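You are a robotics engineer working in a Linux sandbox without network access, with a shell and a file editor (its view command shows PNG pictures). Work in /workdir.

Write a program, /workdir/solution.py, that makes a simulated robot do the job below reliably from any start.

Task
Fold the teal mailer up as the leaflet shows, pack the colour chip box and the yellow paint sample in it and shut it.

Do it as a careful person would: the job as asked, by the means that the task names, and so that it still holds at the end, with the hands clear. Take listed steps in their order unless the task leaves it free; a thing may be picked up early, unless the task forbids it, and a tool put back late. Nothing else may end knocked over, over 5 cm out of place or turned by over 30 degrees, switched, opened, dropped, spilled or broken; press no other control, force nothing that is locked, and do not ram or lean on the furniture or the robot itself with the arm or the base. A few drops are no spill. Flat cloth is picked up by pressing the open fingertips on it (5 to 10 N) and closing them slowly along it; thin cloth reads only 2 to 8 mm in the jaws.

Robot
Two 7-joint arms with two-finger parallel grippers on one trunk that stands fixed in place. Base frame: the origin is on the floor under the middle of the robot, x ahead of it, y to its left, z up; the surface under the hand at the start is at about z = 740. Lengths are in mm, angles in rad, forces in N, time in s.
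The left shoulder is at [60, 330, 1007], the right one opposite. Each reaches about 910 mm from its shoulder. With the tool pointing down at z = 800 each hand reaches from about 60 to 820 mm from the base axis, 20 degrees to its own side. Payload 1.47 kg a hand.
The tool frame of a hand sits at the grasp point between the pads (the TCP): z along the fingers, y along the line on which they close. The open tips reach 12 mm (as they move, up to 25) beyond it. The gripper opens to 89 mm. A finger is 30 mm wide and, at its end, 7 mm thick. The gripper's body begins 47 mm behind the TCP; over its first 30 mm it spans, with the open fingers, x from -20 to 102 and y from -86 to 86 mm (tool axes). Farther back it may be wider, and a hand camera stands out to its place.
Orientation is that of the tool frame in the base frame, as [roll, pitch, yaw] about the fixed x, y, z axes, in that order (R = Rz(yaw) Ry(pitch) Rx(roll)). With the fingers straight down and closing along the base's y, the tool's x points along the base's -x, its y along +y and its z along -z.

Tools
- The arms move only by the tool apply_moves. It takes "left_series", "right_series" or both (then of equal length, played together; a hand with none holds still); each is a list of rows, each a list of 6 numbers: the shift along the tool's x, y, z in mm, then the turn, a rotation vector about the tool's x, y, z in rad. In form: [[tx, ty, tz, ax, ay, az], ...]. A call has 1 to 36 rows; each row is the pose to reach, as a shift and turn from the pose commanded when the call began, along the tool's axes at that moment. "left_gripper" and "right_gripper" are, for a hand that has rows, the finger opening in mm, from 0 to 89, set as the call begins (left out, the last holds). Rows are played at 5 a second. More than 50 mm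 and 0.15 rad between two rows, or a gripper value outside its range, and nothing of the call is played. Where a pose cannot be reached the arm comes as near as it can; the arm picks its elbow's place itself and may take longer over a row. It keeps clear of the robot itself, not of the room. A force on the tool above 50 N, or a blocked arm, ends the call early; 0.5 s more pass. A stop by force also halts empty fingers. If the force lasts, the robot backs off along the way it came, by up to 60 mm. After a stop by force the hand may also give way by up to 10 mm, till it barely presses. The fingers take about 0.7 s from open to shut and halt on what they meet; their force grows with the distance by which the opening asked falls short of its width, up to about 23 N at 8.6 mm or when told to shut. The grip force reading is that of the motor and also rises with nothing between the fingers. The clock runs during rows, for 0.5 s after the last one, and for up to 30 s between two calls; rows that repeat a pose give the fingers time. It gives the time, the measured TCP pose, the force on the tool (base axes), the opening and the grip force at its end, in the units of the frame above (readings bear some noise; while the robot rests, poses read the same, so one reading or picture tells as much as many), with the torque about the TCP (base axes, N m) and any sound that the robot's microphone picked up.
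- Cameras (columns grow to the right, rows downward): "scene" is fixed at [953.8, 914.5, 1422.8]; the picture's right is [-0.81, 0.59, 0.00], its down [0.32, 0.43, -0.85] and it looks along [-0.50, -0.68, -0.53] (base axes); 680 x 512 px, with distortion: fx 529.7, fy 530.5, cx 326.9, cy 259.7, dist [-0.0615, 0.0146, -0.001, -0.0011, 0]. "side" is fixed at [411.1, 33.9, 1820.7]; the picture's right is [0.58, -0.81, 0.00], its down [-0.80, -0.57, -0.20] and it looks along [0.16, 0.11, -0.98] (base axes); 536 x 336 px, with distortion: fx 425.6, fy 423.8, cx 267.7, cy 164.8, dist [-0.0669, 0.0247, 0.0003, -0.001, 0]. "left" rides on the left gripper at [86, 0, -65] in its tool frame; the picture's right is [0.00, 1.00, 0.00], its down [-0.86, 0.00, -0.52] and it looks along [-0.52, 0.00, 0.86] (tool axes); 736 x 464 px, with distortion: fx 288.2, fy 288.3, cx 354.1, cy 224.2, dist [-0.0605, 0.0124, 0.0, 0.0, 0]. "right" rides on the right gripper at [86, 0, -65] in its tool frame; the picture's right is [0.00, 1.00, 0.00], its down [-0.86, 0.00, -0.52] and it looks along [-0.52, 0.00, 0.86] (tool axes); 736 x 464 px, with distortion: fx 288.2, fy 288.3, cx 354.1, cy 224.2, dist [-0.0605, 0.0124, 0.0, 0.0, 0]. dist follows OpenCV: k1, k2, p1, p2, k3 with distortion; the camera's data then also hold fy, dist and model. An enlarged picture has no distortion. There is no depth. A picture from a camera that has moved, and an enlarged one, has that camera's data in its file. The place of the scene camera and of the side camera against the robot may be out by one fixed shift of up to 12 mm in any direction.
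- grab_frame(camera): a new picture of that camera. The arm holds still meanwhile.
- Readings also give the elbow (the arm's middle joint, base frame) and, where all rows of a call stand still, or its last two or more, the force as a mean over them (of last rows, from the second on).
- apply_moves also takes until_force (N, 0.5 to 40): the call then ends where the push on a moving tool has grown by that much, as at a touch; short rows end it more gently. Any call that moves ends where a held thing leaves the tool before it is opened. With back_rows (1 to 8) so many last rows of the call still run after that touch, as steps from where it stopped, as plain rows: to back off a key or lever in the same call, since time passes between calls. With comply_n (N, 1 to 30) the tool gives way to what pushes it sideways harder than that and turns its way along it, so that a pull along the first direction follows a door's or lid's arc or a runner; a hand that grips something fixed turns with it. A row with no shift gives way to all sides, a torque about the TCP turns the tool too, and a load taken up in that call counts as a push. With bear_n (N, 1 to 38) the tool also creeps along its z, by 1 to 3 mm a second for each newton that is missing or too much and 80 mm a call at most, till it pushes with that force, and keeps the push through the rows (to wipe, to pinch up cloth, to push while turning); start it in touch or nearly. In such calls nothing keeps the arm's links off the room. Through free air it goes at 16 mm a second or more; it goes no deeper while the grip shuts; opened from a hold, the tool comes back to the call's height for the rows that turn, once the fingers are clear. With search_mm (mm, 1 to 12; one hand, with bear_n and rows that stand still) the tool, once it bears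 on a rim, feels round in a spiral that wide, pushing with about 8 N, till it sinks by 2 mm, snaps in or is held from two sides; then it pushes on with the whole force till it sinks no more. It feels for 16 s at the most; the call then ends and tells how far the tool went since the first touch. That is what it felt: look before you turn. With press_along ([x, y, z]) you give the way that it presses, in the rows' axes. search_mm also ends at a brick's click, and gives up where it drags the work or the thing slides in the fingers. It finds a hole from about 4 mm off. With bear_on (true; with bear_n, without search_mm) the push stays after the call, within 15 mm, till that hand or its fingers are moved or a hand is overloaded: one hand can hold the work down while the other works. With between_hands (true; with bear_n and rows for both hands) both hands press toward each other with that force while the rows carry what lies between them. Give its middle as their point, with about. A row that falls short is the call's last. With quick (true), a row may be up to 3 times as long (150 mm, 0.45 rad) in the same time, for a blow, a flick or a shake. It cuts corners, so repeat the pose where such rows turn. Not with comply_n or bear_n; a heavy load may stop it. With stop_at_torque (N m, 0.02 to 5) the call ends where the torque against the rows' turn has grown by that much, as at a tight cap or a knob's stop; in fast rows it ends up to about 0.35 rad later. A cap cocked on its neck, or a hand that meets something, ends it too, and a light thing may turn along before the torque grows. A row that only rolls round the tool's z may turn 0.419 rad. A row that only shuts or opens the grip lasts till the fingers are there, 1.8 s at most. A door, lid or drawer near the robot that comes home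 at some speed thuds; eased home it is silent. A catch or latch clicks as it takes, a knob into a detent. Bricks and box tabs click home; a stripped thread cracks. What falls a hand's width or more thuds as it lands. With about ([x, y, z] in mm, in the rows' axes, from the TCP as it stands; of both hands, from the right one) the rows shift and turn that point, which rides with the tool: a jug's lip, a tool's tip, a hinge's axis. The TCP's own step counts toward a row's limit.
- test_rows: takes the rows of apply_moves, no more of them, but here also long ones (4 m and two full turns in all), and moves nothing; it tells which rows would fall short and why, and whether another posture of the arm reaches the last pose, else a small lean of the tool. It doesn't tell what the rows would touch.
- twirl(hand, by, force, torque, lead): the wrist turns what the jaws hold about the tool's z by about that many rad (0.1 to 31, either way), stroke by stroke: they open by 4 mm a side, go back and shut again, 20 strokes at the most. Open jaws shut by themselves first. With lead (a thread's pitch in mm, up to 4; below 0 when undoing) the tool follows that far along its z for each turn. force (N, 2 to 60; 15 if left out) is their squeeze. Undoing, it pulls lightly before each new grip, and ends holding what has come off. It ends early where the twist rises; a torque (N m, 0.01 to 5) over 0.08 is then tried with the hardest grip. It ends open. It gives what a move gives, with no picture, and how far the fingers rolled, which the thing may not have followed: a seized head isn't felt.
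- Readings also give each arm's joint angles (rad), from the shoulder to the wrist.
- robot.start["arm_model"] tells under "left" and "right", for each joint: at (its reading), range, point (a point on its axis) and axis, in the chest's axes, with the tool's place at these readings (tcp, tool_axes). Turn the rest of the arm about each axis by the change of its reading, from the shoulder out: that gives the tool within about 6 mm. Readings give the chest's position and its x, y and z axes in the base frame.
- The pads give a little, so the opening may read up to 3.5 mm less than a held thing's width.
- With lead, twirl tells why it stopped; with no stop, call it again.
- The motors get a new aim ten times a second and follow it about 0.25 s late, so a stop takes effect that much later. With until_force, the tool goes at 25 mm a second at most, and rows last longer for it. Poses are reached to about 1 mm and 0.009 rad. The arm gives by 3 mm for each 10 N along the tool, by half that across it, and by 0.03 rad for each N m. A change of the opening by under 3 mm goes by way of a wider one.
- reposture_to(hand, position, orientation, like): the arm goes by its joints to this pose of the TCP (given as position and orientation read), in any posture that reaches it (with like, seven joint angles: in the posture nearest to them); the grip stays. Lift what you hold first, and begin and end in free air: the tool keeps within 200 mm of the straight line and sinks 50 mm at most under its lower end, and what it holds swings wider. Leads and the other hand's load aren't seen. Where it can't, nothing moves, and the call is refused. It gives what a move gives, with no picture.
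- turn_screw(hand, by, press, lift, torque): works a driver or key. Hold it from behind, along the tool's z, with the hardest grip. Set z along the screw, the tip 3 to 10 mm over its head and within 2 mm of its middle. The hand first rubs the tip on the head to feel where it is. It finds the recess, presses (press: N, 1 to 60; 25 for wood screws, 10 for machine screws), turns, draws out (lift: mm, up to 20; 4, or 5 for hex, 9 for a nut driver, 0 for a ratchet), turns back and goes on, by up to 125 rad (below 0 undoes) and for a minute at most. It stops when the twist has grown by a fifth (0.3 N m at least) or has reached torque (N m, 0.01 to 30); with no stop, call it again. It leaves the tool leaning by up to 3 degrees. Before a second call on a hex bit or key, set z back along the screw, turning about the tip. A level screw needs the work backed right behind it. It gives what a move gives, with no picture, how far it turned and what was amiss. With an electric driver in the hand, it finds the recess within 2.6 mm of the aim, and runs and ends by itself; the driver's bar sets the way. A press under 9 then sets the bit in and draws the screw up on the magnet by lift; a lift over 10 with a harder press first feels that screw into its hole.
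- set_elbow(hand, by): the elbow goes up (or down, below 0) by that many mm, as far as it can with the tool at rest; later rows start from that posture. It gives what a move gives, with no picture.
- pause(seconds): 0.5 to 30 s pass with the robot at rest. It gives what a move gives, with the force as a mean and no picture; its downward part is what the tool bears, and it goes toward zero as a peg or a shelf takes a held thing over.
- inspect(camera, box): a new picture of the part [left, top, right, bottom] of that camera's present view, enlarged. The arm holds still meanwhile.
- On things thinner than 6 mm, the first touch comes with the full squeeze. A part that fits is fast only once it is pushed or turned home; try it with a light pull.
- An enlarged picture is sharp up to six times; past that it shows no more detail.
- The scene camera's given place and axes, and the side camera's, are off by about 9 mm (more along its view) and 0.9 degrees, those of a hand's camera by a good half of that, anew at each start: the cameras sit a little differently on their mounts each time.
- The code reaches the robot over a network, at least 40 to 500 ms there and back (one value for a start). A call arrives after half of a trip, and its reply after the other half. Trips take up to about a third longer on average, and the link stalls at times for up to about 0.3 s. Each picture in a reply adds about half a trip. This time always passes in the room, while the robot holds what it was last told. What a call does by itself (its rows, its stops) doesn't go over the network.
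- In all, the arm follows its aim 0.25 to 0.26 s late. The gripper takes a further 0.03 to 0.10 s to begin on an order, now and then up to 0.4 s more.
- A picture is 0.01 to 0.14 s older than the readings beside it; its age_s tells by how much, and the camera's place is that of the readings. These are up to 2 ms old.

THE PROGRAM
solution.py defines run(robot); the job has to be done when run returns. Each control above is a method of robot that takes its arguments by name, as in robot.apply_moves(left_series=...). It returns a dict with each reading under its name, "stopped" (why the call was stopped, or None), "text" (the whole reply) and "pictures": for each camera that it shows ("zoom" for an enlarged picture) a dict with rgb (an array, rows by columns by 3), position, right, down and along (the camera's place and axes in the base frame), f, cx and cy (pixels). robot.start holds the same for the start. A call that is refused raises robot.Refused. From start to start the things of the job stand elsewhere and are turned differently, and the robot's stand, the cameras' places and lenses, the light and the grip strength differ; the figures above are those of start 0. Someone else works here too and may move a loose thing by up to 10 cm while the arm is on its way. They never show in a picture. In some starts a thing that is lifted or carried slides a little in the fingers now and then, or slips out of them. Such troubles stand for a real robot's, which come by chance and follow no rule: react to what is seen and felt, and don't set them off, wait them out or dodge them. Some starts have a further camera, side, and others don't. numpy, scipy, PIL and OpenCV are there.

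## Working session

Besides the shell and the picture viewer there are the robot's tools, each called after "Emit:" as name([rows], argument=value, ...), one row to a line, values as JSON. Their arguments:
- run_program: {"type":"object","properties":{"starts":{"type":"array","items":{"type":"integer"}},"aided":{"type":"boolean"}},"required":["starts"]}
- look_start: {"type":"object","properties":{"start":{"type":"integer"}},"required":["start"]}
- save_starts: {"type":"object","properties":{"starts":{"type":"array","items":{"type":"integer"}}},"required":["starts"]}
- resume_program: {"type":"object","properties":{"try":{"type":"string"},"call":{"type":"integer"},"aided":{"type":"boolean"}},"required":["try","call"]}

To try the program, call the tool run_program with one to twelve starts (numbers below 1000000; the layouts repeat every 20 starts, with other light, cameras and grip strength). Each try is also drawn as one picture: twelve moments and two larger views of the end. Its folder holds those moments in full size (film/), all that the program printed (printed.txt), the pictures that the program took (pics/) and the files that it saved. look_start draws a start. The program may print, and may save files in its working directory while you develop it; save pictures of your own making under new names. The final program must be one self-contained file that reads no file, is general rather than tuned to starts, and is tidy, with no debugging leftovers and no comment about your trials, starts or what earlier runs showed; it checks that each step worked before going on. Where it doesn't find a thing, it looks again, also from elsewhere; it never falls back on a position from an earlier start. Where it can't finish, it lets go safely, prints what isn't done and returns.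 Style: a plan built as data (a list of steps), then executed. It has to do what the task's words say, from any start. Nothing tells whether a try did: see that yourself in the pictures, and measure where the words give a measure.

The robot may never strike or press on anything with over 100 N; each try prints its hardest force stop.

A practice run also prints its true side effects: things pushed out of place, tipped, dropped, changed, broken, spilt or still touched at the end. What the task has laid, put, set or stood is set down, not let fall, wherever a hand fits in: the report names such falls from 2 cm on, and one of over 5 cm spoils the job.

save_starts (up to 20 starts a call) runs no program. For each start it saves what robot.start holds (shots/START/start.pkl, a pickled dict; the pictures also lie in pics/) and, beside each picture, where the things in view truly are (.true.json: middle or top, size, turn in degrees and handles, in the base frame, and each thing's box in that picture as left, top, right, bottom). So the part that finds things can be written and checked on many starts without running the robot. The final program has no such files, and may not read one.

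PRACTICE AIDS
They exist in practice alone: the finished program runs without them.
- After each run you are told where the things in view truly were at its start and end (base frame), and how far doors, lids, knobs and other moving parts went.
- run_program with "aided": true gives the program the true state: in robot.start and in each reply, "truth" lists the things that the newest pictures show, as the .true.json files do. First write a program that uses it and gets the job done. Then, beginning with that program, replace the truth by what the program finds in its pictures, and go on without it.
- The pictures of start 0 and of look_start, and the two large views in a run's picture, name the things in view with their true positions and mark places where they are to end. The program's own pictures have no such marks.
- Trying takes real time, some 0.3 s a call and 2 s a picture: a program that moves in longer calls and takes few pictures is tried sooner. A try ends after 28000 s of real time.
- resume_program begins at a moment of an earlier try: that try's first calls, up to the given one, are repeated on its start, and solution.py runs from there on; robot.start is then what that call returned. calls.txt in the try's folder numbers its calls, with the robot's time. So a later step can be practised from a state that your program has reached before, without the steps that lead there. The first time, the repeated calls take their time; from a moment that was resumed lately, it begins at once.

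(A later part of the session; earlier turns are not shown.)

```bash
cd /workdir; ls; ls dev dev/f
```

```text
__pycache__
dev
pics
runs
shots
solution.py
start0
v
dev:
aid.py
build.sh
f
geo.py
l.sh
lib0.py
log.py
mk.sh
mock.py
ortho.py
p.sh
sheet.py
st.py
stop.py
vb.py
vg.py
vs.py
vt.py
x.sh
xx.py

dev/f:
10_base.py
20_arms.py
30_model.py
40_eyes.py
50_job.py
60_steps.py
70_plan.py
```

```bash
cd /workdir; cat dev/f/10_base.py dev/f/20_arms.py
```

```text
"""Folds the teal mailer, packs the two colour samples in it and shuts it.

The job is the list PLAN at the end of this file. Each step has an action and a check. An action
begins and ends with both hands standing by, from where their cameras measure the mailer's place
and the angles of its creases; the check reads these, and the action is repeated if it fails.

Lengths are in mm, forces in N, angles in degrees. Poses are 4 x 4 matrices in the base frame.
The mailer's frame lies on the table under the middle of its floor: Y points to the lid, X along
the front wall. A "side" is +1 for the left hand and the mailer's +X end, -1 for the others.
"""
import re
from collections import defaultdict, namedtuple
from contextlib import suppress
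from functools import partial

import cv2
import numpy as np
from scipy.ndimage import map_coordinates
from scipy.spatial import ConvexHull
from scipy.spatial.transform import Rotation

LEFT, RIGHT = 1, -1
SIDES = (LEFT, RIGHT)
HAND = {LEFT: "left", RIGHT: "right"}
SHOULDER = {side: np.array([60.0, side * 330.0, 1007.0]) for side in SIDES}
DOWN = (0, 0, -1)
TABLE_Z = 740.0


class Trouble(Exception):
    """An action cannot go on as planned."""


def require(condition, message):
    if not condition:
        raise Trouble(message)


# ------------------------------------------------------------------------------------ geometry

def vec(*values):
    return np.array(values, float)


def unit(v):
    return np.asarray(v, float) / np.linalg.norm(v)


def cos_sin(angle):
    return np.cos(np.radians(angle)), np.sin(np.radians(angle))


def heading(v):
    return np.degrees(np.arctan2(v[1], v[0]))


def wrapped(angle, period=360):
    return (angle + period / 2) % period - period / 2


def pose(rotation, position):
    matrix = np.eye(4)
    matrix[:3, :3], matrix[:3, 3] = rotation, position
    return matrix


def inverse(p):
    return pose(p[:3, :3].T, -p[:3, :3].T @ p[:3, 3])


def transform(p, points):
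    return np.asarray(points, float) @ p[:3, :3].T + p[:3, 3]


def turned(axis, angle, about=(0, 0, 0)):
    """The motion that turns by an angle round an axis through a point."""
    rotation = Rotation.from_rotvec(np.asarray(axis, float) * np.radians(angle)).as_matrix()
    return pose(rotation, about - rotation @ about)


def shifted(p, by):
    return pose(p[:3, :3], p[:3, 3] + by)


def raised(p, by):
    return shifted(p, (0, 0, by))


def backed(p, by):
    """A tool pose drawn back along its fingers."""
    return shifted(p, -by * p[:3, 2])


def lying(x, y, yaw, z=TABLE_Z):
    return shifted(turned((0, 0, 1), yaw), (x, y, z))


def yaw_of(p):
    return heading(p[:3, 0])


def axes(z, x):
    """The rotation with this z axis whose x axis is nearest to the given one."""
    z = unit(z)
    x = unit(np.asarray(x, float) - z * np.dot(x, z))
    return np.c_[x, np.cross(z, x), z]


def turn_between(a, b):
    return Rotation.from_matrix(a[:3, :3].T @ b[:3, :3]).as_rotvec()


def gap(a, b):
    """Distance and angle (in rad) between two poses."""
    return np.linalg.norm(a[:3, 3] - b[:3, 3]), np.linalg.norm(turn_between(a, b))


def blend(a, b, share):
    rotation = a[:3, :3] @ Rotation.from_rotvec(turn_between(a, b) * share).as_matrix()
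    return pose(rotation, a[:3, 3] + (b[:3, 3] - a[:3, 3]) * share)


# ---------------------------------------------------------------------------------------- arms

PAD = 15.0          # half the width of a finger pad
WRIST = 270.0       # distance of the wrist behind the TCP
REACH = 700.0       # how far from its shoulder, seen from above, a wrist works well
MAX_ROWS = 36


def finger_length(width):
    """How far the finger ends lie beyond the TCP at this opening."""
    return np.sqrt(55.0 ** 2 - (max(width, 0) / 2 - 9) ** 2) - 30


def tool_pose(tip, along, camera, width=0, offset=(0, 0)):
    """The pose that puts the finger ends (or a point beside them, in tool x and y) at a place."""
    rotation = axes(along, camera)
    return pose(rotation, tip - rotation @ vec(*offset, finger_length(width)))


def to_wrist(side, tool):
    return (transform(tool, (0, 0, -WRIST)) - SHOULDER[side])[:2]


def stretch(side, tool):
    return np.linalg.norm(to_wrist(side, tool))


def lifted(side, tool, height):
    """A tool pose raised to a height, and drawn toward the shoulder if the arm needs that."""
    if tool[2, 3] >= height:
        return tool
    tool = raised(tool, height - tool[2, 3])
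    above_shoulder = transform(tool, (0, 0, -WRIST))[2] - SHOULDER[side][2]
    excess = max(0, stretch(side, tool) - np.sqrt(REACH ** 2 - above_shoulder ** 2))
    return shifted(tool, (*-excess * unit(to_wrist(side, tool)), 0))


def tilt_and_spin(side, tool, roll=0):
    """Splits an orientation into a tilt from straight down and the heading of the camera.

    The heading is counted from the arm's own direction and the last joint's roll, so that a
    change from one heading to another never takes that joint past its end.
    """
    along = tool[:3, 2]
    axis = np.cross(DOWN, along)
    size = np.linalg.norm(axis)
    tilt = axis * np.arctan2(size, -along[2]) / max(size, 1e-9)
    expected = heading(to_wrist(side, tool)) - np.degrees(roll)
    camera = heading(Rotation.from_rotvec(-tilt).apply(tool[:3, 0]))
    return tilt, expected + wrapped(camera - expected)


def flight(side, start, roll, goal, height):
    """Waypoints that rise to a height, swing the hand round and come down on the goal."""
    a, b = lifted(side, start, height), lifted(side, goal, height)
    (tilt_a, spin_a), (tilt_b, spin_b) = tilt_and_spin(side, a, roll / 2), tilt_and_spin(side, b)
    turn = np.radians(abs(spin_b - spin_a)) + np.linalg.norm(tilt_b - tilt_a)
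    count = int(max(turn / 0.135, gap(a, b)[0] / 44)) + 1
    way = [a]
    for share in np.arange(1, count + 1) / count:
        upright = axes(DOWN, (*cos_sin(spin_a + (spin_b - spin_a) * share), 0))
        tilt = Rotation.from_rotvec(tilt_a + (tilt_b - tilt_a) * share).as_matrix()
        way.append(pose(tilt @ upright, a[:3, 3] + (b[:3, 3] - a[:3, 3]) * share))
    return way + [goal]


def in_rows(ways, step, turn):
    """Cuts the hands' waypoints into equally many rows, none longer than a step or a turn."""
    legs = max(2, *(len(way) for way in ways.values()))
    ways = {side: way + way[-1:] * (legs - len(way)) for side, way in ways.items()}
    rows = {side: [] for side in ways}
    for leg in range(1, legs):
        gaps = np.array([gap(way[leg - 1], way[leg]) for way in ways.values()])
        count = max(1, int(np.ceil((gaps / (step, turn)).max() - 1e-6)))
        for side, way in ways.items():
            rows[side] += [blend(way[leg - 1], way[leg], (k + 1) / count) for k in range(count)]
    return rows


class Arms:
    """Moves the hands through poses given in the base frame and keeps the latest readings."""

    def __init__(self, robot):
        self.robot = robot
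        self.reading = None
        self.at = {}                # measured tool poses
        self.holding = set()        # the hands that have something between their fingers
        self.clicks = 0
        self.note(robot.start)
        self.aim = dict(self.at)    # commanded tool poses

    def note(self, reply):
        self.clicks += bool(re.search(r"heard.*click", reply.get("text", "")))
        if "left_position" in reply:
            self.reading = reply
            for side, hand in HAND.items():
                rotation = Rotation.from_euler("xyz", reply[hand + "_orientation"]).as_matrix()
                self.at[side] = pose(rotation, reply[hand + "_position"])
        return reply

    def call(self, control, **arguments):
        try:
            return self.note(getattr(self.robot, control)(**arguments))
        except self.robot.Refused as refusal:
            raise Trouble(f"{control} was refused: {refusal}") from refusal

    def width(self, side):
        return self.reading[HAND[side] + "_gripper_width"]

    def joints(self, side):
        return self.reading[HAND[side] + "_joint angles"]

    def roll(self, side):
        """The last joint's angle; the left arm is a mirror image of the right one."""
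        return -side * self.joints(side)[6]

    def force(self, side):
        return np.array(self.reading.get(HAND[side] + "_mean force", self.reading[HAND[side] + "_force"]))

    def tip(self, side, offset=(0, 0)):
        return transform(self.at[side], (*offset, finger_length(self.width(side))))

    def move(self, ways, grips=None, step=45, turn=0.14, dwell=0, **options):
        """Takes the hands through their waypoints together; tells whether a touch ended it."""
        grips = grips or {}
        ways = {side: [self.aim[side]] + list(ways.get(side, [])) for side in {*ways, *grips}}
        rows = {side: way + way[-1:] * dwell for side, way in in_rows(ways, step, turn).items()}
        openings = {HAND[side] + "_gripper": float(width) for side, width in grips.items()}
        while any(rows.values()):
            series = {HAND[side] + "_series": [self.row(side, p) for p in way[:MAX_ROWS]]
                      for side, way in rows.items()}
            reply = self.call("apply_moves", **series, **openings, **options)
            stopped = reply["stopped"] or ("out of reach" if "out of reach" in reply["text"] else None)
            if not stopped:
                self.aim.update({side: way[:MAX_ROWS][-1] for side, way in rows.items()})
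                rows, openings = {side: way[MAX_ROWS:] for side, way in rows.items()}, {}
                continue
            self.aim.update({side: self.at[side] for side in rows})
            if "left the tool" not in stopped:
                require("until_force" in options and reply["stopped"], stopped)
                return True
            require(self.holding.isdisjoint(rows), "it slipped out of the fingers")
            # The fingers only came off the card that they pressed on: play the remaining rows.
            played = int(re.search(r"\d+|$", stopped).group() or 1)
            rows = in_rows({side: [self.aim[side]] + (way[played:] or way[-1:])
                            for side, way in rows.items()}, step, turn)
        return False

    def row(self, side, goal):
        change = inverse(self.aim[side]) @ goal
        return [*change[:3, 3].tolist(), *turn_between(np.eye(4), change).tolist()]

    def go(self, side, *way, grip=None, **options):
        return self.move({side: way}, None if grip is None else {side: grip}, **options)

    def take(self, side, what, width, *way):
        """Shuts the fingers on something of a known width."""
        self.go(side, *way, grip=0, dwell=4)
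        self.holding.add(side)
        self.feel(side, what, width)

    def feel(self, side, what, width):
        require(abs(self.width(side) - width) < 1.7 + width / 12, f"the {what} is not square between the fingers")

    def let_go(self, side, width):
        self.holding.discard(side)
        self.go(side, grip=min(width, 89), dwell=2)

    def fly(self, goals, grips=None, height=0):
        """Goes through free air to the goals, with the elbows up and so away from the walls."""
        ways = {side: flight(side, self.aim[side], self.roll(side), goal, height)
                for side, goal in goals.items()}
        while any(ways.values()):
            self.move({side: way[:9] for side, way in ways.items() if way}, grips, step=49, turn=0.149)
            for side in [side for side in ways if ways[side]]:
                self.raise_elbow(side)
            ways, grips = {side: way[9:] for side, way in ways.items()}, None
        astray = [side for side in goals if np.greater(gap(self.at[side], goals[side]), (2, 0.012)).any()]
        if astray:
            self.aim.update({side: self.at[side] for side in astray})
            self.move({side: [goals[side]] for side in astray})

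    def fly_to(self, side, goal, grip=None, height=0):
        self.fly({side: goal}, None if grip is None else {side: grip}, height)

    def reposture(self, side, goal):
        """Goes by the joints to a goal high in the air, into the posture with the elbow on top."""
        outward = np.radians(heading(to_wrist(side, goal)))
        roll = outward - np.radians(tilt_and_spin(side, goal)[1])
        reply = self.call("reposture_to", hand=HAND[side], position=goal[:3, 3].tolist(),
                          orientation=Rotation.from_matrix(goal[:3, :3]).as_euler("xyz").tolist(),
                          like=[float(-side * outward), 0.2, 0.0, 2.0, 0.0, 1.0, float(-side * roll)])
        self.aim[side] = self.at[side]
        require(not reply["stopped"], reply["stopped"])

    def raise_elbow(self, side):
        outward = unit(to_wrist(side, self.at[side]))
        elbow = self.reading[HAND[side] + "_elbow"] - SHOULDER[side]
        if abs(outward[0] * elbow[1] - outward[1] * elbow[0]) > 70:
            self.call("set_elbow", hand=HAND[side], by=150)

    def touch(self, side, goal, force=2.0):
        """Creeps toward the goal; tells whether the hand met something on the way."""
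        return self.go(side, goal, step=2, until_force=force)

    def hold_down(self, side, goal, force):
        """Touches what lies at the goal and keeps pressing on it until the hand is moved."""
        require(self.touch(side, raised(goal, -6)), "there is nothing under the holding hand")
        # A pressing arm drifts away from its shoulder, so it presses a little toward it.
        along = vec(*-0.45 * unit((goal[:3, 3] - SHOULDER[side])[:2]), -1)
        press = self.aim[side][:3, :3].T @ unit(along)
        self.go(side, dwell=5, bear_n=force, bear_on=True, press_along=press.tolist())
        self.aim[side] = self.at[side]
```

```bash
cd /workdir; cat dev/f/30_model.py dev/f/40_eyes.py
```

```text
# ------------------------------------------------------------------------- the mailer and goods

BOARD = 3.0         # thickness of the card
WALL_Y = 51.5       # creases of the front and back wall
SIDE_X = 83.0       # creases of the side walls
FRONT_WALL = 57.8   # from its crease to its edge
HEIGHT = 58.5       # of a wall, from crease to crease
LID = 99.0          # length of the lid, from its hinge to the tuck flap
MIDDLE = vec(0, 40, 0)      # centre of the smallest circle round the flat blank

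EARS = ("front ear", "back ear")
SIDE_WALL = ("outer wall", "wall top", "inner wall")

Panel = namedtuple("Panel", "parent hinge axis outline")


def mirrored(half):
    return half + [(-x, y) for x, y in reversed(half)]


def named(part, side):
    return f"{HAND[side]} {part}"


def blank_panels():
    """The panels of the flat blank; each folds up about its hinge by a positive angle."""
    notch = [(10.5 * c, -109.3 + 10.5 * s) for c, s in map(cos_sin, (0, 30, 60, 85))]
    corner = [(47 + 20 * c, 241.5 + 20 * s) for c, s in map(cos_sin, (0, 22, 45, 68, 90))]
    wing = [(71.7, 112), (80, 115), (89, 119.5), (98, 126), (107, 135.5), (121.3, 155.5), (121.3, 185), (71.7, 202)]
    ear = [(79.7, 54.5), (123, 54.5), (126, 57.5), (126, 92), (102.5, 106), (79.7, 107)]
    panels = {
        "floor": Panel(None, (0, 0), (1, 0), mirrored([(83, -51.5), (83, 51.5)])),
        "front wall": Panel("floor", (0, -51.5), (-1, 0), mirrored([(79.7, -51.5), (79.7, -109.3)] + notch)),
        "back wall": Panel("floor", (0, 51.5), (1, 0), mirrored([(79.7, 51.5), (79.7, 110)])),
        "lid": Panel("back wall", (0, 110), (1, 0), mirrored([(71.7, 110), (71.7, 209)])),
        "tuck flap": Panel("lid", (0, 209), (1, 0), mirrored([(67, 209)] + corner)),
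    }
    for side in SIDES:
        for part, parent, outline in (
                ("front ear", "front wall", [(x, -y) for x, y in ear]),
                ("back ear", "back wall", ear),
                ("outer wall", "floor", [(83, -52.5), (141.5, -52.5), (141.5, 52.5), (83, 52.5)]),
                ("wall top", named("outer wall", side), [(141.5, -48), (148.5, -48), (148.5, 48), (141.5, 48)]),
                ("inner wall", named("wall top", side), [(148.5, -48), (205, -45), (205, 45), (148.5, 48)]),
                ("wing", "lid", wing)):
            outline = [(side * x, y) for x, y in outline]
            panels[named(part, side)] = Panel(parent, (outline[0][0], 0), (0, -side), outline)
    return panels


PANELS = blank_panels()
CREASES = list(PANELS)[1:]     # each is named after the panel that it carries


def panel_poses(angles):
    """Where each panel is in the mailer's frame when the creases stand at these angles."""
    poses = {}
    for name, panel in PANELS.items():
        fold = turned((*panel.axis, 0), angles[name], vec(*panel.hinge, BOARD / 2))
        poses[name] = poses[panel.parent] @ fold if panel.parent else fold
    return poses


def distance_from_blank(point):
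    """How far a point of the mailer's frame lies outside the flat blank."""
    where = (float(point[0]), float(point[1]))
    return min(-cv2.pointPolygonTest(np.float32(panel.outline), where, True) for panel in PANELS.values())


# It is gripped at the height grip_z and set down in the mailer at set_x.
Good = namedtuple("Good", "name colour length width height grip_z set_x")
SAMPLE = Good("yellow paint sample", "yellow", 76, 40, 20, 5.5, 20)
CHIP_BOX = Good("colour chip box", "blue", 70, 45, 17, 8.0, -22)
GOODS = (SAMPLE, CHIP_BOX)


# --------------------------------------------------------------------------------------- seeing

LEAST = {"teal": 0.075, "yellow": 0.16, "blue": 0.065}      # score of a pixel of that colour
MOVES = ("x", "y", "yaw")

Sighting = namedtuple("Sighting", "place misfit pixel_size")


def colour_scores(rgb):
    """How teal, yellow and blue each pixel is, whatever its brightness."""
    r, g, b = np.float32(rgb).transpose(2, 0, 1)
    total = r + g + b + 15
    return {"teal": (np.minimum(g, b) - r) / total, "yellow": (np.minimum(r, g) - b - abs(r - g) / 2) / total,
            "blue": (b - np.maximum(r, g)) / total}, total


def coverage(rgb, core):
    """The share of each pixel that belongs to a region, judged by the colours on both sides of its edge."""
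    def mean_nearby(weight):
        weight = np.float32(weight)[..., None]
        return cv2.GaussianBlur(rgb * weight, (0, 0), 1.5) / (cv2.GaussianBlur(weight, (0, 0), 1.5)[..., None] + 1e-9)

    away = cv2.distanceTransform(np.uint8(~core), cv2.DIST_L2, 5)
    inner, outer = mean_nearby(core), mean_nearby(np.minimum(away, 3) ** 3)
    share = ((rgb - outer) * (inner - outer)).sum(axis=-1) / (((inner - outer) ** 2).sum(axis=-1) + 1)
    return np.float32(np.where(core, np.maximum(share, 0.6), np.clip(share, 0, 1) * (away < 2.5)))


def sampled(image, pixels):
    """The image's values at pixels given as columns and rows; 0 outside it."""
    return map_coordinates(image, (pixels[..., 1], pixels[..., 0]), order=1)


class Slab:
    """A panel as a solid: points round its rim, their outward directions and its bounding planes."""

    def __init__(self, outline, spacing=5):
        corners = np.array(outline, float)
        self.rim = np.vstack([np.linspace(a, b, int(np.linalg.norm(b - a) / spacing) + 1, endpoint=False)
                              for a, b in zip(corners, np.roll(corners, -1, axis=0))])
        self.outward = outward_steps(self.rim)
        self.cut = np.array([distance_from_blank(p + 1.5 * unit(n)) > 0.3 for p, n in zip(self.rim, self.outward)])
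        solid = [(x, y, z) for x, y in corners for z in (0, BOARD)]
        self.planes = np.unique(ConvexHull(solid).equations.round(4), axis=0)

    def face(self, eye):
        """The rim of the face that is turned to the eye, which is given in the panel's frame."""
        return np.c_[self.rim, np.full(len(self.rim), BOARD * (eye[2] > BOARD / 2))]

    def hides(self, eye, points):
        slope = self.planes[:, :3] @ (points - eye).T + 1e-9
        share = -(self.planes @ (*eye, 1))[:, None] / slope
        return np.where(slope < 0, share, 0).max(axis=0) < np.where(slope > 0, share, 0.994).min(axis=0, initial=0.994)

    def shows_edge(self, eye):
        """At which points of the rim the eye sees the brown cut edge beside the face."""
        sight = eye - self.face(eye)
        facing = (sight[:, :2] * self.outward).sum(axis=1) / np.linalg.norm(self.outward, axis=1)
        return self.cut & (facing > 0.4 * np.linalg.norm(sight, axis=1))


def outward_steps(ring):
    """At each point of a ring, the outward normal, as long as the point's share of the ring."""
    tangent = (np.roll(ring, -1, axis=0) - np.roll(ring, 1, axis=0)) / 2
    return tangent[:, ::-1] * (1, -1) * np.sign(cv2.contourArea(np.float32(ring), True))


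SLABS = {name: Slab(panel.outline) for name, panel in PANELS.items()}


class View:
    """A picture, its camera and what is teal in it."""

    def __init__(self, camera, picture, corrections):
        self.camera, self.corrections = camera, corrections
        self.given = pose(np.transpose([picture[axis] for axis in ("right", "down", "along")]), picture["position"])
        self.focal, self.centre = vec(picture["f"], picture.get("fy", picture["f"])), vec(picture["cx"], picture["cy"])
        self.distortion = np.array(picture.get("dist", np.zeros(5)), float)
        self.scores, brightness = colour_scores(picture["rgb"])
        # From -1 to 1; a black pixel tells nothing, as it may be a finger in front of the card.
        teal = np.clip(self.scores["teal"] / LEAST["teal"] - 1, -1, 1)
        self.evidence = np.where(teal < 0, teal * np.clip(brightness / 60 - 1.2, 0, 1), teal)
        fine = np.uint8(cv2.resize(coverage(picture["rgb"], teal > 0), None, fx=2, fy=2) > 0.5)
        outside, inside = (cv2.distanceTransform(mask, cv2.DIST_L2, 5) for mask in (1 - fine, fine))
        self.distance = cv2.resize(outside - inside + fine - 0.5, None, fx=0.5, fy=0.5) / 2

    def pose(self):
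        error = self.corrections[self.camera]
        return self.given @ pose(cv2.Rodrigues(np.radians(error[3:]))[0], error[:3])

    def project(self, points):
        local = transform(inverse(self.pose()), points)
        flat = np.clip(local[..., :2] / np.maximum(local[..., 2:], 1), -3, 3)
        k1, k2, p1, p2, k3 = self.distortion
        square = (flat ** 2).sum(axis=-1, keepdims=True)
        tangential = 2 * flat * (flat @ (p2, p1))[..., None] + square * (p2, p1)
        return (flat * (1 + square * (k1 + square * (k2 + square * k3))) + tangential) * self.focal + self.centre

    def on_level(self, pixels, z):
        """The points at height z that some pixels show."""
        flat = cv2.undistortPoints(((pixels - self.centre) / self.focal)[:, None], np.eye(3), self.distortion)
        camera = self.pose()
        rays = np.c_[flat[:, 0], np.ones(len(flat))] @ camera[:3, :3].T
        return camera[:3, 3] + rays * (z - camera[2, 3]) / np.minimum(rays[:, 2:], -0.01)

    def sightings(self, good):
        """Where patches of a good's colour would lie on the table, and how far each is from its size."""
        mask = cv2.morphologyEx(np.uint8(self.scores[good.colour] > LEAST[good.colour]), cv2.MORPH_CLOSE, np.ones((3, 3)))
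        for contour in cv2.findContours(mask, cv2.RETR_EXTERNAL, cv2.CHAIN_APPROX_SIMPLE)[0]:
            if cv2.contourArea(contour) < 40:
                continue
            outline = self.on_level(cv2.convexHull(contour)[:, 0], TABLE_Z + good.height / 2)
            corners = cv2.boxPoints(cv2.minAreaRect(np.float32(outline[:, :2])))
            across, along = sorted(corners[1::2] - corners[0], key=np.linalg.norm)
            place = lying(*corners.mean(axis=0), heading(along))
            sight = (place[:3, 3] - self.pose()[:3, 3]) @ place[:3, :3]
            expected = vec(good.length, good.width) + 0.6 * good.height * np.abs(sight[:2] / sight[2])
            misfit = np.abs(np.log((np.linalg.norm((along, across), axis=1) + 1) / expected)).sum()
            yield Sighting(place, misfit, sight @ sight / -sight[2] / self.focal[0])

    def shows(self, pixels, margin=3):
        return ((pixels > margin) & (pixels < np.flip(self.evidence.shape) - margin - 1)).all(axis=-1)

    def eye_in(self, poses):
        eye = self.pose()[:3, 3]
        return {name: (eye - p[:3, 3]) @ p[:3, :3] for name, p in poses.items()}

    def rims(self, poses):
        """For each panel, points round the face that it turns to the camera."""
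        return [transform(poses[name], SLABS[name].face(eye)) for name, eye in self.eye_in(poses).items()]

    def draw(self, poses):
        """The silhouette, the rims' pixels with their outward steps, and which of them end the teal."""
        eyes, rims = self.eye_in(poses), self.rims(poses)
        points = np.vstack(rims)
        pixels = self.project(points)
        rings = np.split(pixels, np.cumsum([len(rim) for rim in rims[:-1]]))
        silhouette = np.zeros(self.evidence.shape, np.uint8)
        for ring in rings:
            cv2.fillPoly(silhouette, [np.int32(np.round(ring * 16))], 1, shift=4)
        outward = np.vstack([outward_steps(ring) for ring in rings])
        beyond = pixels + 3 * outward / (np.linalg.norm(outward, axis=1, keepdims=True) + 1e-6)
        ends = (sampled(silhouette, beyond.round()) == 0) | np.concatenate(
            [SLABS[name].shows_edge(eye) for name, eye in eyes.items()])
        ends &= self.shows(pixels) & np.concatenate(
            [[abs(eye[2] - BOARD / 2) > 15] * len(SLABS[name].rim) for name, eye in eyes.items()])
        for name, eye in eyes.items():
            ends[ends] = ~SLABS[name].hides(eye, transform(inverse(poses[name]), points[ends]))
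        return silhouette, pixels, outward, ends

    def agreement(self, poses):
        """How well the panels cover what is teal and their rims lie on its edges, in pixels."""
        silhouette, pixels, outward, ends = self.draw(poses)
        length = np.linalg.norm(outward[ends], axis=1)
        normal = outward[ends] / (length[:, None] + 1e-6)
        inside, outside = (sampled(self.evidence, pixels[ends] + step * normal) for step in (-2, 1.5))
        return self.evidence[silhouette > 0].sum() + 2 * (inside - outside - 0.3) @ length

    def misses(self, poses, chosen):
        """By how many pixels the chosen points of the rims lie outside what is teal."""
        pixels = self.project(np.vstack(self.rims(poses))[chosen])
        return sampled(self.distance, pixels)


class Shape(namedtuple("Shape", "mailer angles")):
    """The mailer's pose and the angles of its creases."""

    def changed(self, by):
        angles = {name: angle + by.get(name, 0) for name, angle in self.angles.items()}
        return Shape(self.mailer @ lying(*(by.get(name, 0) for name in MOVES), z=0), angles)

    def poses(self):
        return {name: self.mailer @ p for name, p in panel_poses(self.angles).items()}


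def scan(views, shape, name, changes):
    """Makes that one of the changes to a crease or to the pose which agrees best with the views."""
    def merit(change):
        poses = shape.changed({name: change}).poses()
        return sum(view.agreement(poses) for view in views) - abs(change)

    return shape.changed({name: max((0, *changes), key=merit)})


def refine(views, shape, creases, cameras=(), tolerances=(4, 1.5, 0.8)):
    """Fits the outline to the teal edges by the pose, some creases and some cameras' errors.

    Returns the shape and the share of its outline that lies on such edges.
    """
    names = [*MOVES, *creases]
    corrections = views[0].corrections
    spread = np.r_[[50] * 3, [4] * len(creases), ([2] * 3 + [0.25] * 3) * len(cameras)]

    def poses_at(values):
        corrections.update(zip(cameras, values[len(names):].reshape(-1, 6)))
        return shape.changed(dict(zip(names, values))).poses()

    def misses(values):
        poses = poses_at(values)
        return np.concatenate([view.misses(poses, points) for view, points in zip(views, chosen)])

    fitted = np.zeros(len(spread))
    for tolerance in tolerances:
        poses = poses_at(fitted)
        chosen = [view.draw(poses)[3] for view in views]
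        for _ in range(4):
            miss = misses(fitted)
            slope = np.transpose([(misses(fitted + step) - miss) / step.sum() for step in np.eye(len(fitted)) * 0.2])
            weighted = slope.T / (1 + (miss / tolerance) ** 2) ** 2
            fitted -= np.linalg.solve(weighted @ slope + np.diag(spread ** -2.0), weighted @ miss + fitted / spread ** 2)
    miss = misses(fitted)
    return shape.changed(dict(zip(names, fitted))), (np.abs(miss) < 1.5).sum() / (len(miss) + 50)


class Eyes:
    """Takes pictures and finds the mailer and the goods in them."""

    def __init__(self, arms, pictures):
        self.arms = arms
        self.corrections = defaultdict(lambda: np.zeros(6))     # each camera's shift and turn on its mount
        self.calibrated = False
        self.start_views = [View(camera, picture, self.corrections) for camera, picture in pictures.items()]

    def grab(self, camera):
        return View(camera, self.arms.call("grab_frame", camera=camera)["pictures"][camera], self.corrections)

    def look(self, side):
        return self.grab(HAND[side])

    def fixed_views(self):
        return [self.grab(view.camera) for view in self.start_views if view.camera not in HAND.values()]

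    @staticmethod
    def find_blank(views, cell=6):
        """Slides and turns the flat blank over a map of what is teal on the table."""
        xs, ys = np.arange(100, 1050, cell), np.arange(-600, 700, cell)
        table = np.stack(np.broadcast_arrays(xs[None], ys[:, None], TABLE_Z + BOARD), axis=-1)
        teal = sum(np.clip(sampled(view.evidence, view.project(table)), -0.5, 1) for view in views)
        half, best = 280 // cell, (-np.inf, None)
        for yaw in range(0, 360, 4):
            stencil = np.zeros((2 * half + 1,) * 2, np.float32)
            for panel in PANELS.values():
                corners = np.array(panel.outline) @ lying(0, 0, yaw)[:2, :2].T / cell + half
                cv2.fillPoly(stencil, [np.int32(corners.round())], 1)
            _, merit, _, (column, row) = cv2.minMaxLoc(cv2.filter2D(teal, -1, stencil, borderType=cv2.BORDER_CONSTANT))
            best = max(best, (merit, lying(xs[column], ys[row], yaw)), key=lambda match: match[0])
        return best[1]

    def calibrate(self, views, mailer):
        """Finds the flat blank's exact pose together with the errors of the cameras."""
        shape, share = refine(views, Shape(mailer, dict.fromkeys(PANELS, 0.0)), (),
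                              sorted({view.camera for view in views}), (20, 10, 5, 2.5, 1.2, 0.8))
        require(share > 0.55, "the flat blank is not to be seen")
        self.calibrated = True
        return shape.mailer

    @staticmethod
    def measure_mailer(views, mailer, angles, creases):
        """Measures the mailer, given how it was and which creases may have changed much."""
        def scanned(shape, names):
            for name in names:
                values = np.arange(-120, 121, 6) if name in MOVES else np.arange(-10, 106, 4) - shape.angles[name]
                shape = scan(views, shape, name, values)
            return shape

        shape, share = refine(views, Shape(mailer, angles), CREASES, tolerances=(8, 4, 1.5))
        shape, share = refine(views, scanned(shape, creases * 2), CREASES)
        if share < 0.5:
            shape = scanned(Shape(mailer, angles), [*MOVES, *creases, "front wall", "back wall", "lid"] * 3)
            shape, share = refine(views, shape, CREASES, tolerances=(8, 4, 1.5))
            shape, share = refine(views, scanned(shape, CREASES), CREASES)
        require(share > 0.4, "the mailer is not to be seen")
        return shape

    @staticmethod
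    def track_mailer(views, mailer, angles):
        """The mailer's pose as fitted from the given one, and the share of its outline that is seen."""
        shape, share = refine(views, Shape(mailer, angles), CREASES, tolerances=(20, 10, 4, 1.5))
        return shape.mailer, share

    @staticmethod
    def find_good(good, views, near):
        """A good's pose, or None. If it is partly hidden, it counts only near the expected place."""
        def plausible(sighting):
            x, y = sighting.place[:2, 3]
            return 300 < x < 900 and abs(y) < 700 and sighting.misfit < (1.3 if gap(sighting.place, near)[0] < 65 else 0.5)

        sightings = [sighting for view in views for sighting in view.sightings(good) if plausible(sighting)]
        return min(sightings, key=lambda s: s.misfit + s.pixel_size / 20).place if sightings else None
```

```bash
cd /workdir; cat dev/f/50_job.py dev/f/70_plan.py
```

```text
# -------------------------------------------------------------------------------------- the job

# The mailer is folded with its lid toward the robot, where the lid reaches over the table's edge.
WORKPLACE = lying(540, 40, 90)
TURNING_PLACE = vec(470, 40)
OVERHEAD = {side: pose(axes((0, -0.2 * side, -1), (0, side, 0)), (560, 40 + 180 * side, 980)) for side in SIDES}


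class Job:
    """What is known of the mailer and the goods, and tool poses relative to the mailer."""

    def __init__(self, robot):
        self.arms = Arms(robot)
        self.eyes = Eyes(self.arms, robot.start["pictures"])
        self.mailer = None                          # its pose
        self.angles = dict.fromkeys(PANELS, 0.0)    # of its creases
        self.goods = dict.fromkeys(GOODS)           # their poses, where known

    def local(self, point):
        return transform(inverse(self.mailer), point)

    def tool(self, tip, along, camera, width=0, offset=(0, 0)):
        return self.mailer @ tool_pose(tip, along, camera, width, offset)

    def sidelong(self, side, x, y, z, lean, width=0, offset=(0, 0)):
        """The hand comes from its own end of the mailer, with the camera toward the front."""
        c, s = cos_sin(lean)
        return self.tool((side * x, y, z), (-side * s, 0, -c), (0, -1, 0), width, offset)

    def moved(self, tool, motion):
        """A tool pose after a motion given in the mailer's frame."""
        return self.mailer @ motion @ inverse(self.mailer) @ tool

    def is_rolled(self, side):
        """A side wall stays upright only once its tab has caught."""
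        return self.angles[named("outer wall", side)] > 80

    def is_packed(self, good):
        place = self.goods[good]
        return (place is not None and all(map(self.is_rolled, SIDES))
                and (np.abs(self.local(place[:3, 3])[:2]) < (70, 42)).all())

    def stand_by(self, *sides, height=0):
        """Takes hands to where they are clear of the mailer and their cameras see it."""
        ahead = 0 if self.mailer is None else np.clip(transform(self.mailer, MIDDLE)[0] - 560, 0, 60)
        place = shifted(WORKPLACE, (ahead, 0, 0))
        goals = {side: place @ tool_pose((side * 190, -20, 150), (-side, 0.35, -1), (0, -1, 0)) for side in sides}
        for side in sides:
            if self.arms.joints(side)[5] < 0:
                self.unwind(side)
        self.arms.fly(goals, dict.fromkeys(sides, 0), height)

    def unwind(self, side):
        """Brings an arm into its usual posture, high beside the work."""
        with suppress(Trouble):
            self.arms.go(side, lifted(side, self.arms.aim[side], 1020))
        self.arms.reposture(side, pose(axes(DOWN, (1, 0, 0)), (480, 40 + side * 280, 1040)))

    def survey(self, creases):
        """Measures the mailer and looks for the goods; the named creases may have changed much."""
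        views = [self.eyes.look(side) for side in SIDES]
        try:
            self.mailer, self.angles = self.eyes.measure_mailer(views, self.mailer, self.angles, creases)
        except Trouble:
            self.arms.fly(OVERHEAD, height=980)
            views += [self.eyes.look(side) for side in SIDES]
            self.stand_by(*SIDES, height=980)
            self.mailer, self.angles = self.eyes.measure_mailer(views, self.mailer, self.angles, CREASES)
        for side in filter(self.is_rolled, SIDES):
            self.angles.update({named(part, side): 90 for part in (*EARS, *SIDE_WALL)})
        self.spot_goods(views + self.eyes.fixed_views())

    def spot_goods(self, views):
        for good, believed in self.goods.items():
            seen = self.eyes.find_good(good, views, self.mailer if believed is None else believed)
            self.goods[good] = believed if seen is None else seen

    def confirm(self, side):
        """Checks with one hand's camera that the mailer is where the hands take it to be."""
        seen, share = self.eyes.track_mailer([self.eyes.look(side)], self.mailer, self.angles)
        require(share > 0.15 and np.less(gap(seen, self.mailer), (12, 0.12)).all(), "the mailer has moved")

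    def put_aside(self, side):
        """Sets a good that is still in the hand down on the table, beside the mailer."""
        arms = self.arms
        x, y, z = self.local(arms.tip(side))
        if abs(x) < 150 and abs(y) < 100 and all(map(self.is_rolled, SIDES)):
            above = raised(arms.aim[side], 90 - z)
            arms.go(side, above, shifted(above, self.mailer[:3, :3] @ (side * 190 - x, -10 - y, 0)), step=20)
        arms.touch(side, raised(arms.aim[side], TABLE_Z - arms.tip(side)[2]), 3)

    def clear_hands(self):
        """Lets go of whatever is held and takes the hands out of the way."""
        arms = self.arms
        for side in SIDES:
            with suppress(Trouble):
                if side in arms.holding and arms.width(side) > 12:
                    self.put_aside(side)
        for side in SIDES:
            with suppress(Trouble):
                arms.let_go(side, arms.width(side) + 12 * (side in arms.holding))
                if arms.tip(side)[2] < TABLE_Z + 230:
                    above = raised(arms.aim[side], 12)
                    arms.go(side, above, backed(above, 60), step=20)
        for side in sorted(SIDES, key=lambda hand: -arms.tip(hand)[2]):
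            try:
                self.stand_by(side, height=1000)
            except Trouble:
                self.unwind(side)
                self.stand_by(side, height=1000)


# ------------------------------------------------------------------------------------- the plan

# An action is repeated until its check holds. "creases" are those that the action changes, and
# "needs" are the steps whose checks have to hold, or be made to hold again, before each try.
Step = namedtuple("Step", "goal action check creases needs", defaults=((), ()))
TRIES = 4


def crease_step(goal, action, least, creases, needs=()):
    return Step(goal, action, lambda job: all(job.angles[crease] >= least for crease in creases), creases, needs)


FIND = Step("find the mailer and the goods", look_around, lambda job: job.eyes.calibrated)
MAKE_ROOM = Step("move the goods out of the way", make_room, lambda job: not goods_in_the_way(job))
BRING_NEAR = Step("bring the front wall within reach", push_nearer, lambda job: not push_needed(job.mailer))
FRONT = Step("fold up the front wall", fold_front_wall,
             lambda job: job.angles["front wall"] >= 74 and at_workplace(job), ["front wall"], [MAKE_ROOM, BRING_NEAR])
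BACK = crease_step("fold up the back wall", fold_back_wall, 76, ["back wall"], [MAKE_ROOM])
EAR_STEPS = {side: crease_step(f"fold in the {HAND[side]} ears", partial(fold_ears, side=side), 72,
                               [named(ear, side) for ear in EARS], [MAKE_ROOM]) for side in SIDES}
SIDE_STEPS = {side: Step(f"roll in the {HAND[side]} side wall", partial(roll_side_wall, side=side),
                         partial(Job.is_rolled, side=side), [named(part, side) for part in SIDE_WALL],
                         [MAKE_ROOM, EAR_STEPS[side]]) for side in SIDES}
PACK_SAMPLE = Step(f"pack the {SAMPLE.name}", partial(pack, good=SAMPLE), partial(Job.is_packed, good=SAMPLE))
PUSH_ASIDE = Step("make room beside it", push_sample_aside,
                  lambda job: job.is_packed(SAMPLE) and job.local(job.goods[SAMPLE][:3, 3])[0] > 33, (), [PACK_SAMPLE])
PACK_CHIP_BOX = Step(f"pack the {CHIP_BOX.name}", partial(pack, good=CHIP_BOX),
                     partial(Job.is_packed, good=CHIP_BOX), (), [PUSH_ASIDE])
WING_STEPS = [crease_step(f"fold the lid's {HAND[side]} wing", partial(fold_wing, side=side), 81,
                          [named("wing", side)]) for side in SIDES]
TUCK = crease_step("fold the tuck flap", fold_tuck, 40, ["tuck flap"])
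SHUT = Step("shut the lid", shut_lid, lambda job: lid_opening(job) < 9, ["lid", "tuck flap"], [*WING_STEPS, TUCK])

PLAN = [FIND, MAKE_ROOM, BRING_NEAR, FRONT, BACK, EAR_STEPS[RIGHT], EAR_STEPS[LEFT], SIDE_STEPS[LEFT],
        SIDE_STEPS[RIGHT], PACK_SAMPLE, PUSH_ASIDE, PACK_CHIP_BOX, *WING_STEPS, TUCK, SHUT]


def take_stock(job, step):
    """Looks at the mailer and the goods after an action, and after a failed one at what it needs."""
    if job.eyes.calibrated:
        job.survey(step.creases)
        needed = [crease for need in step.needs for crease in need.creases]
        if needed and not step.check(job):
            job.survey(needed)


def carry_out(job, step):
    """Tries a step until its check holds; tells whether it does."""
    for _ in range(TRIES):
        if step.check(job):
            return True
        if not all(carry_out(job, need) for need in step.needs):
            return False
        try:
            step.action(job)
        except Trouble as trouble:
            print(f"Trying to {step.goal}: {trouble}.")
            job.clear_hands()
        take_stock(job, step)
    return step.check(job)


def run(robot):
    job = Job(robot)
    for index, step in enumerate(PLAN):
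        try:
            done = carry_out(job, step)
        except Trouble as trouble:
            print(f"Giving up: {trouble}.")
            done = False
        if not done:
            print("Not done: " + "; ".join(later.goal for later in PLAN[index:]) + ".")
            return
    print("The mailer is folded, packed and shut.")
```

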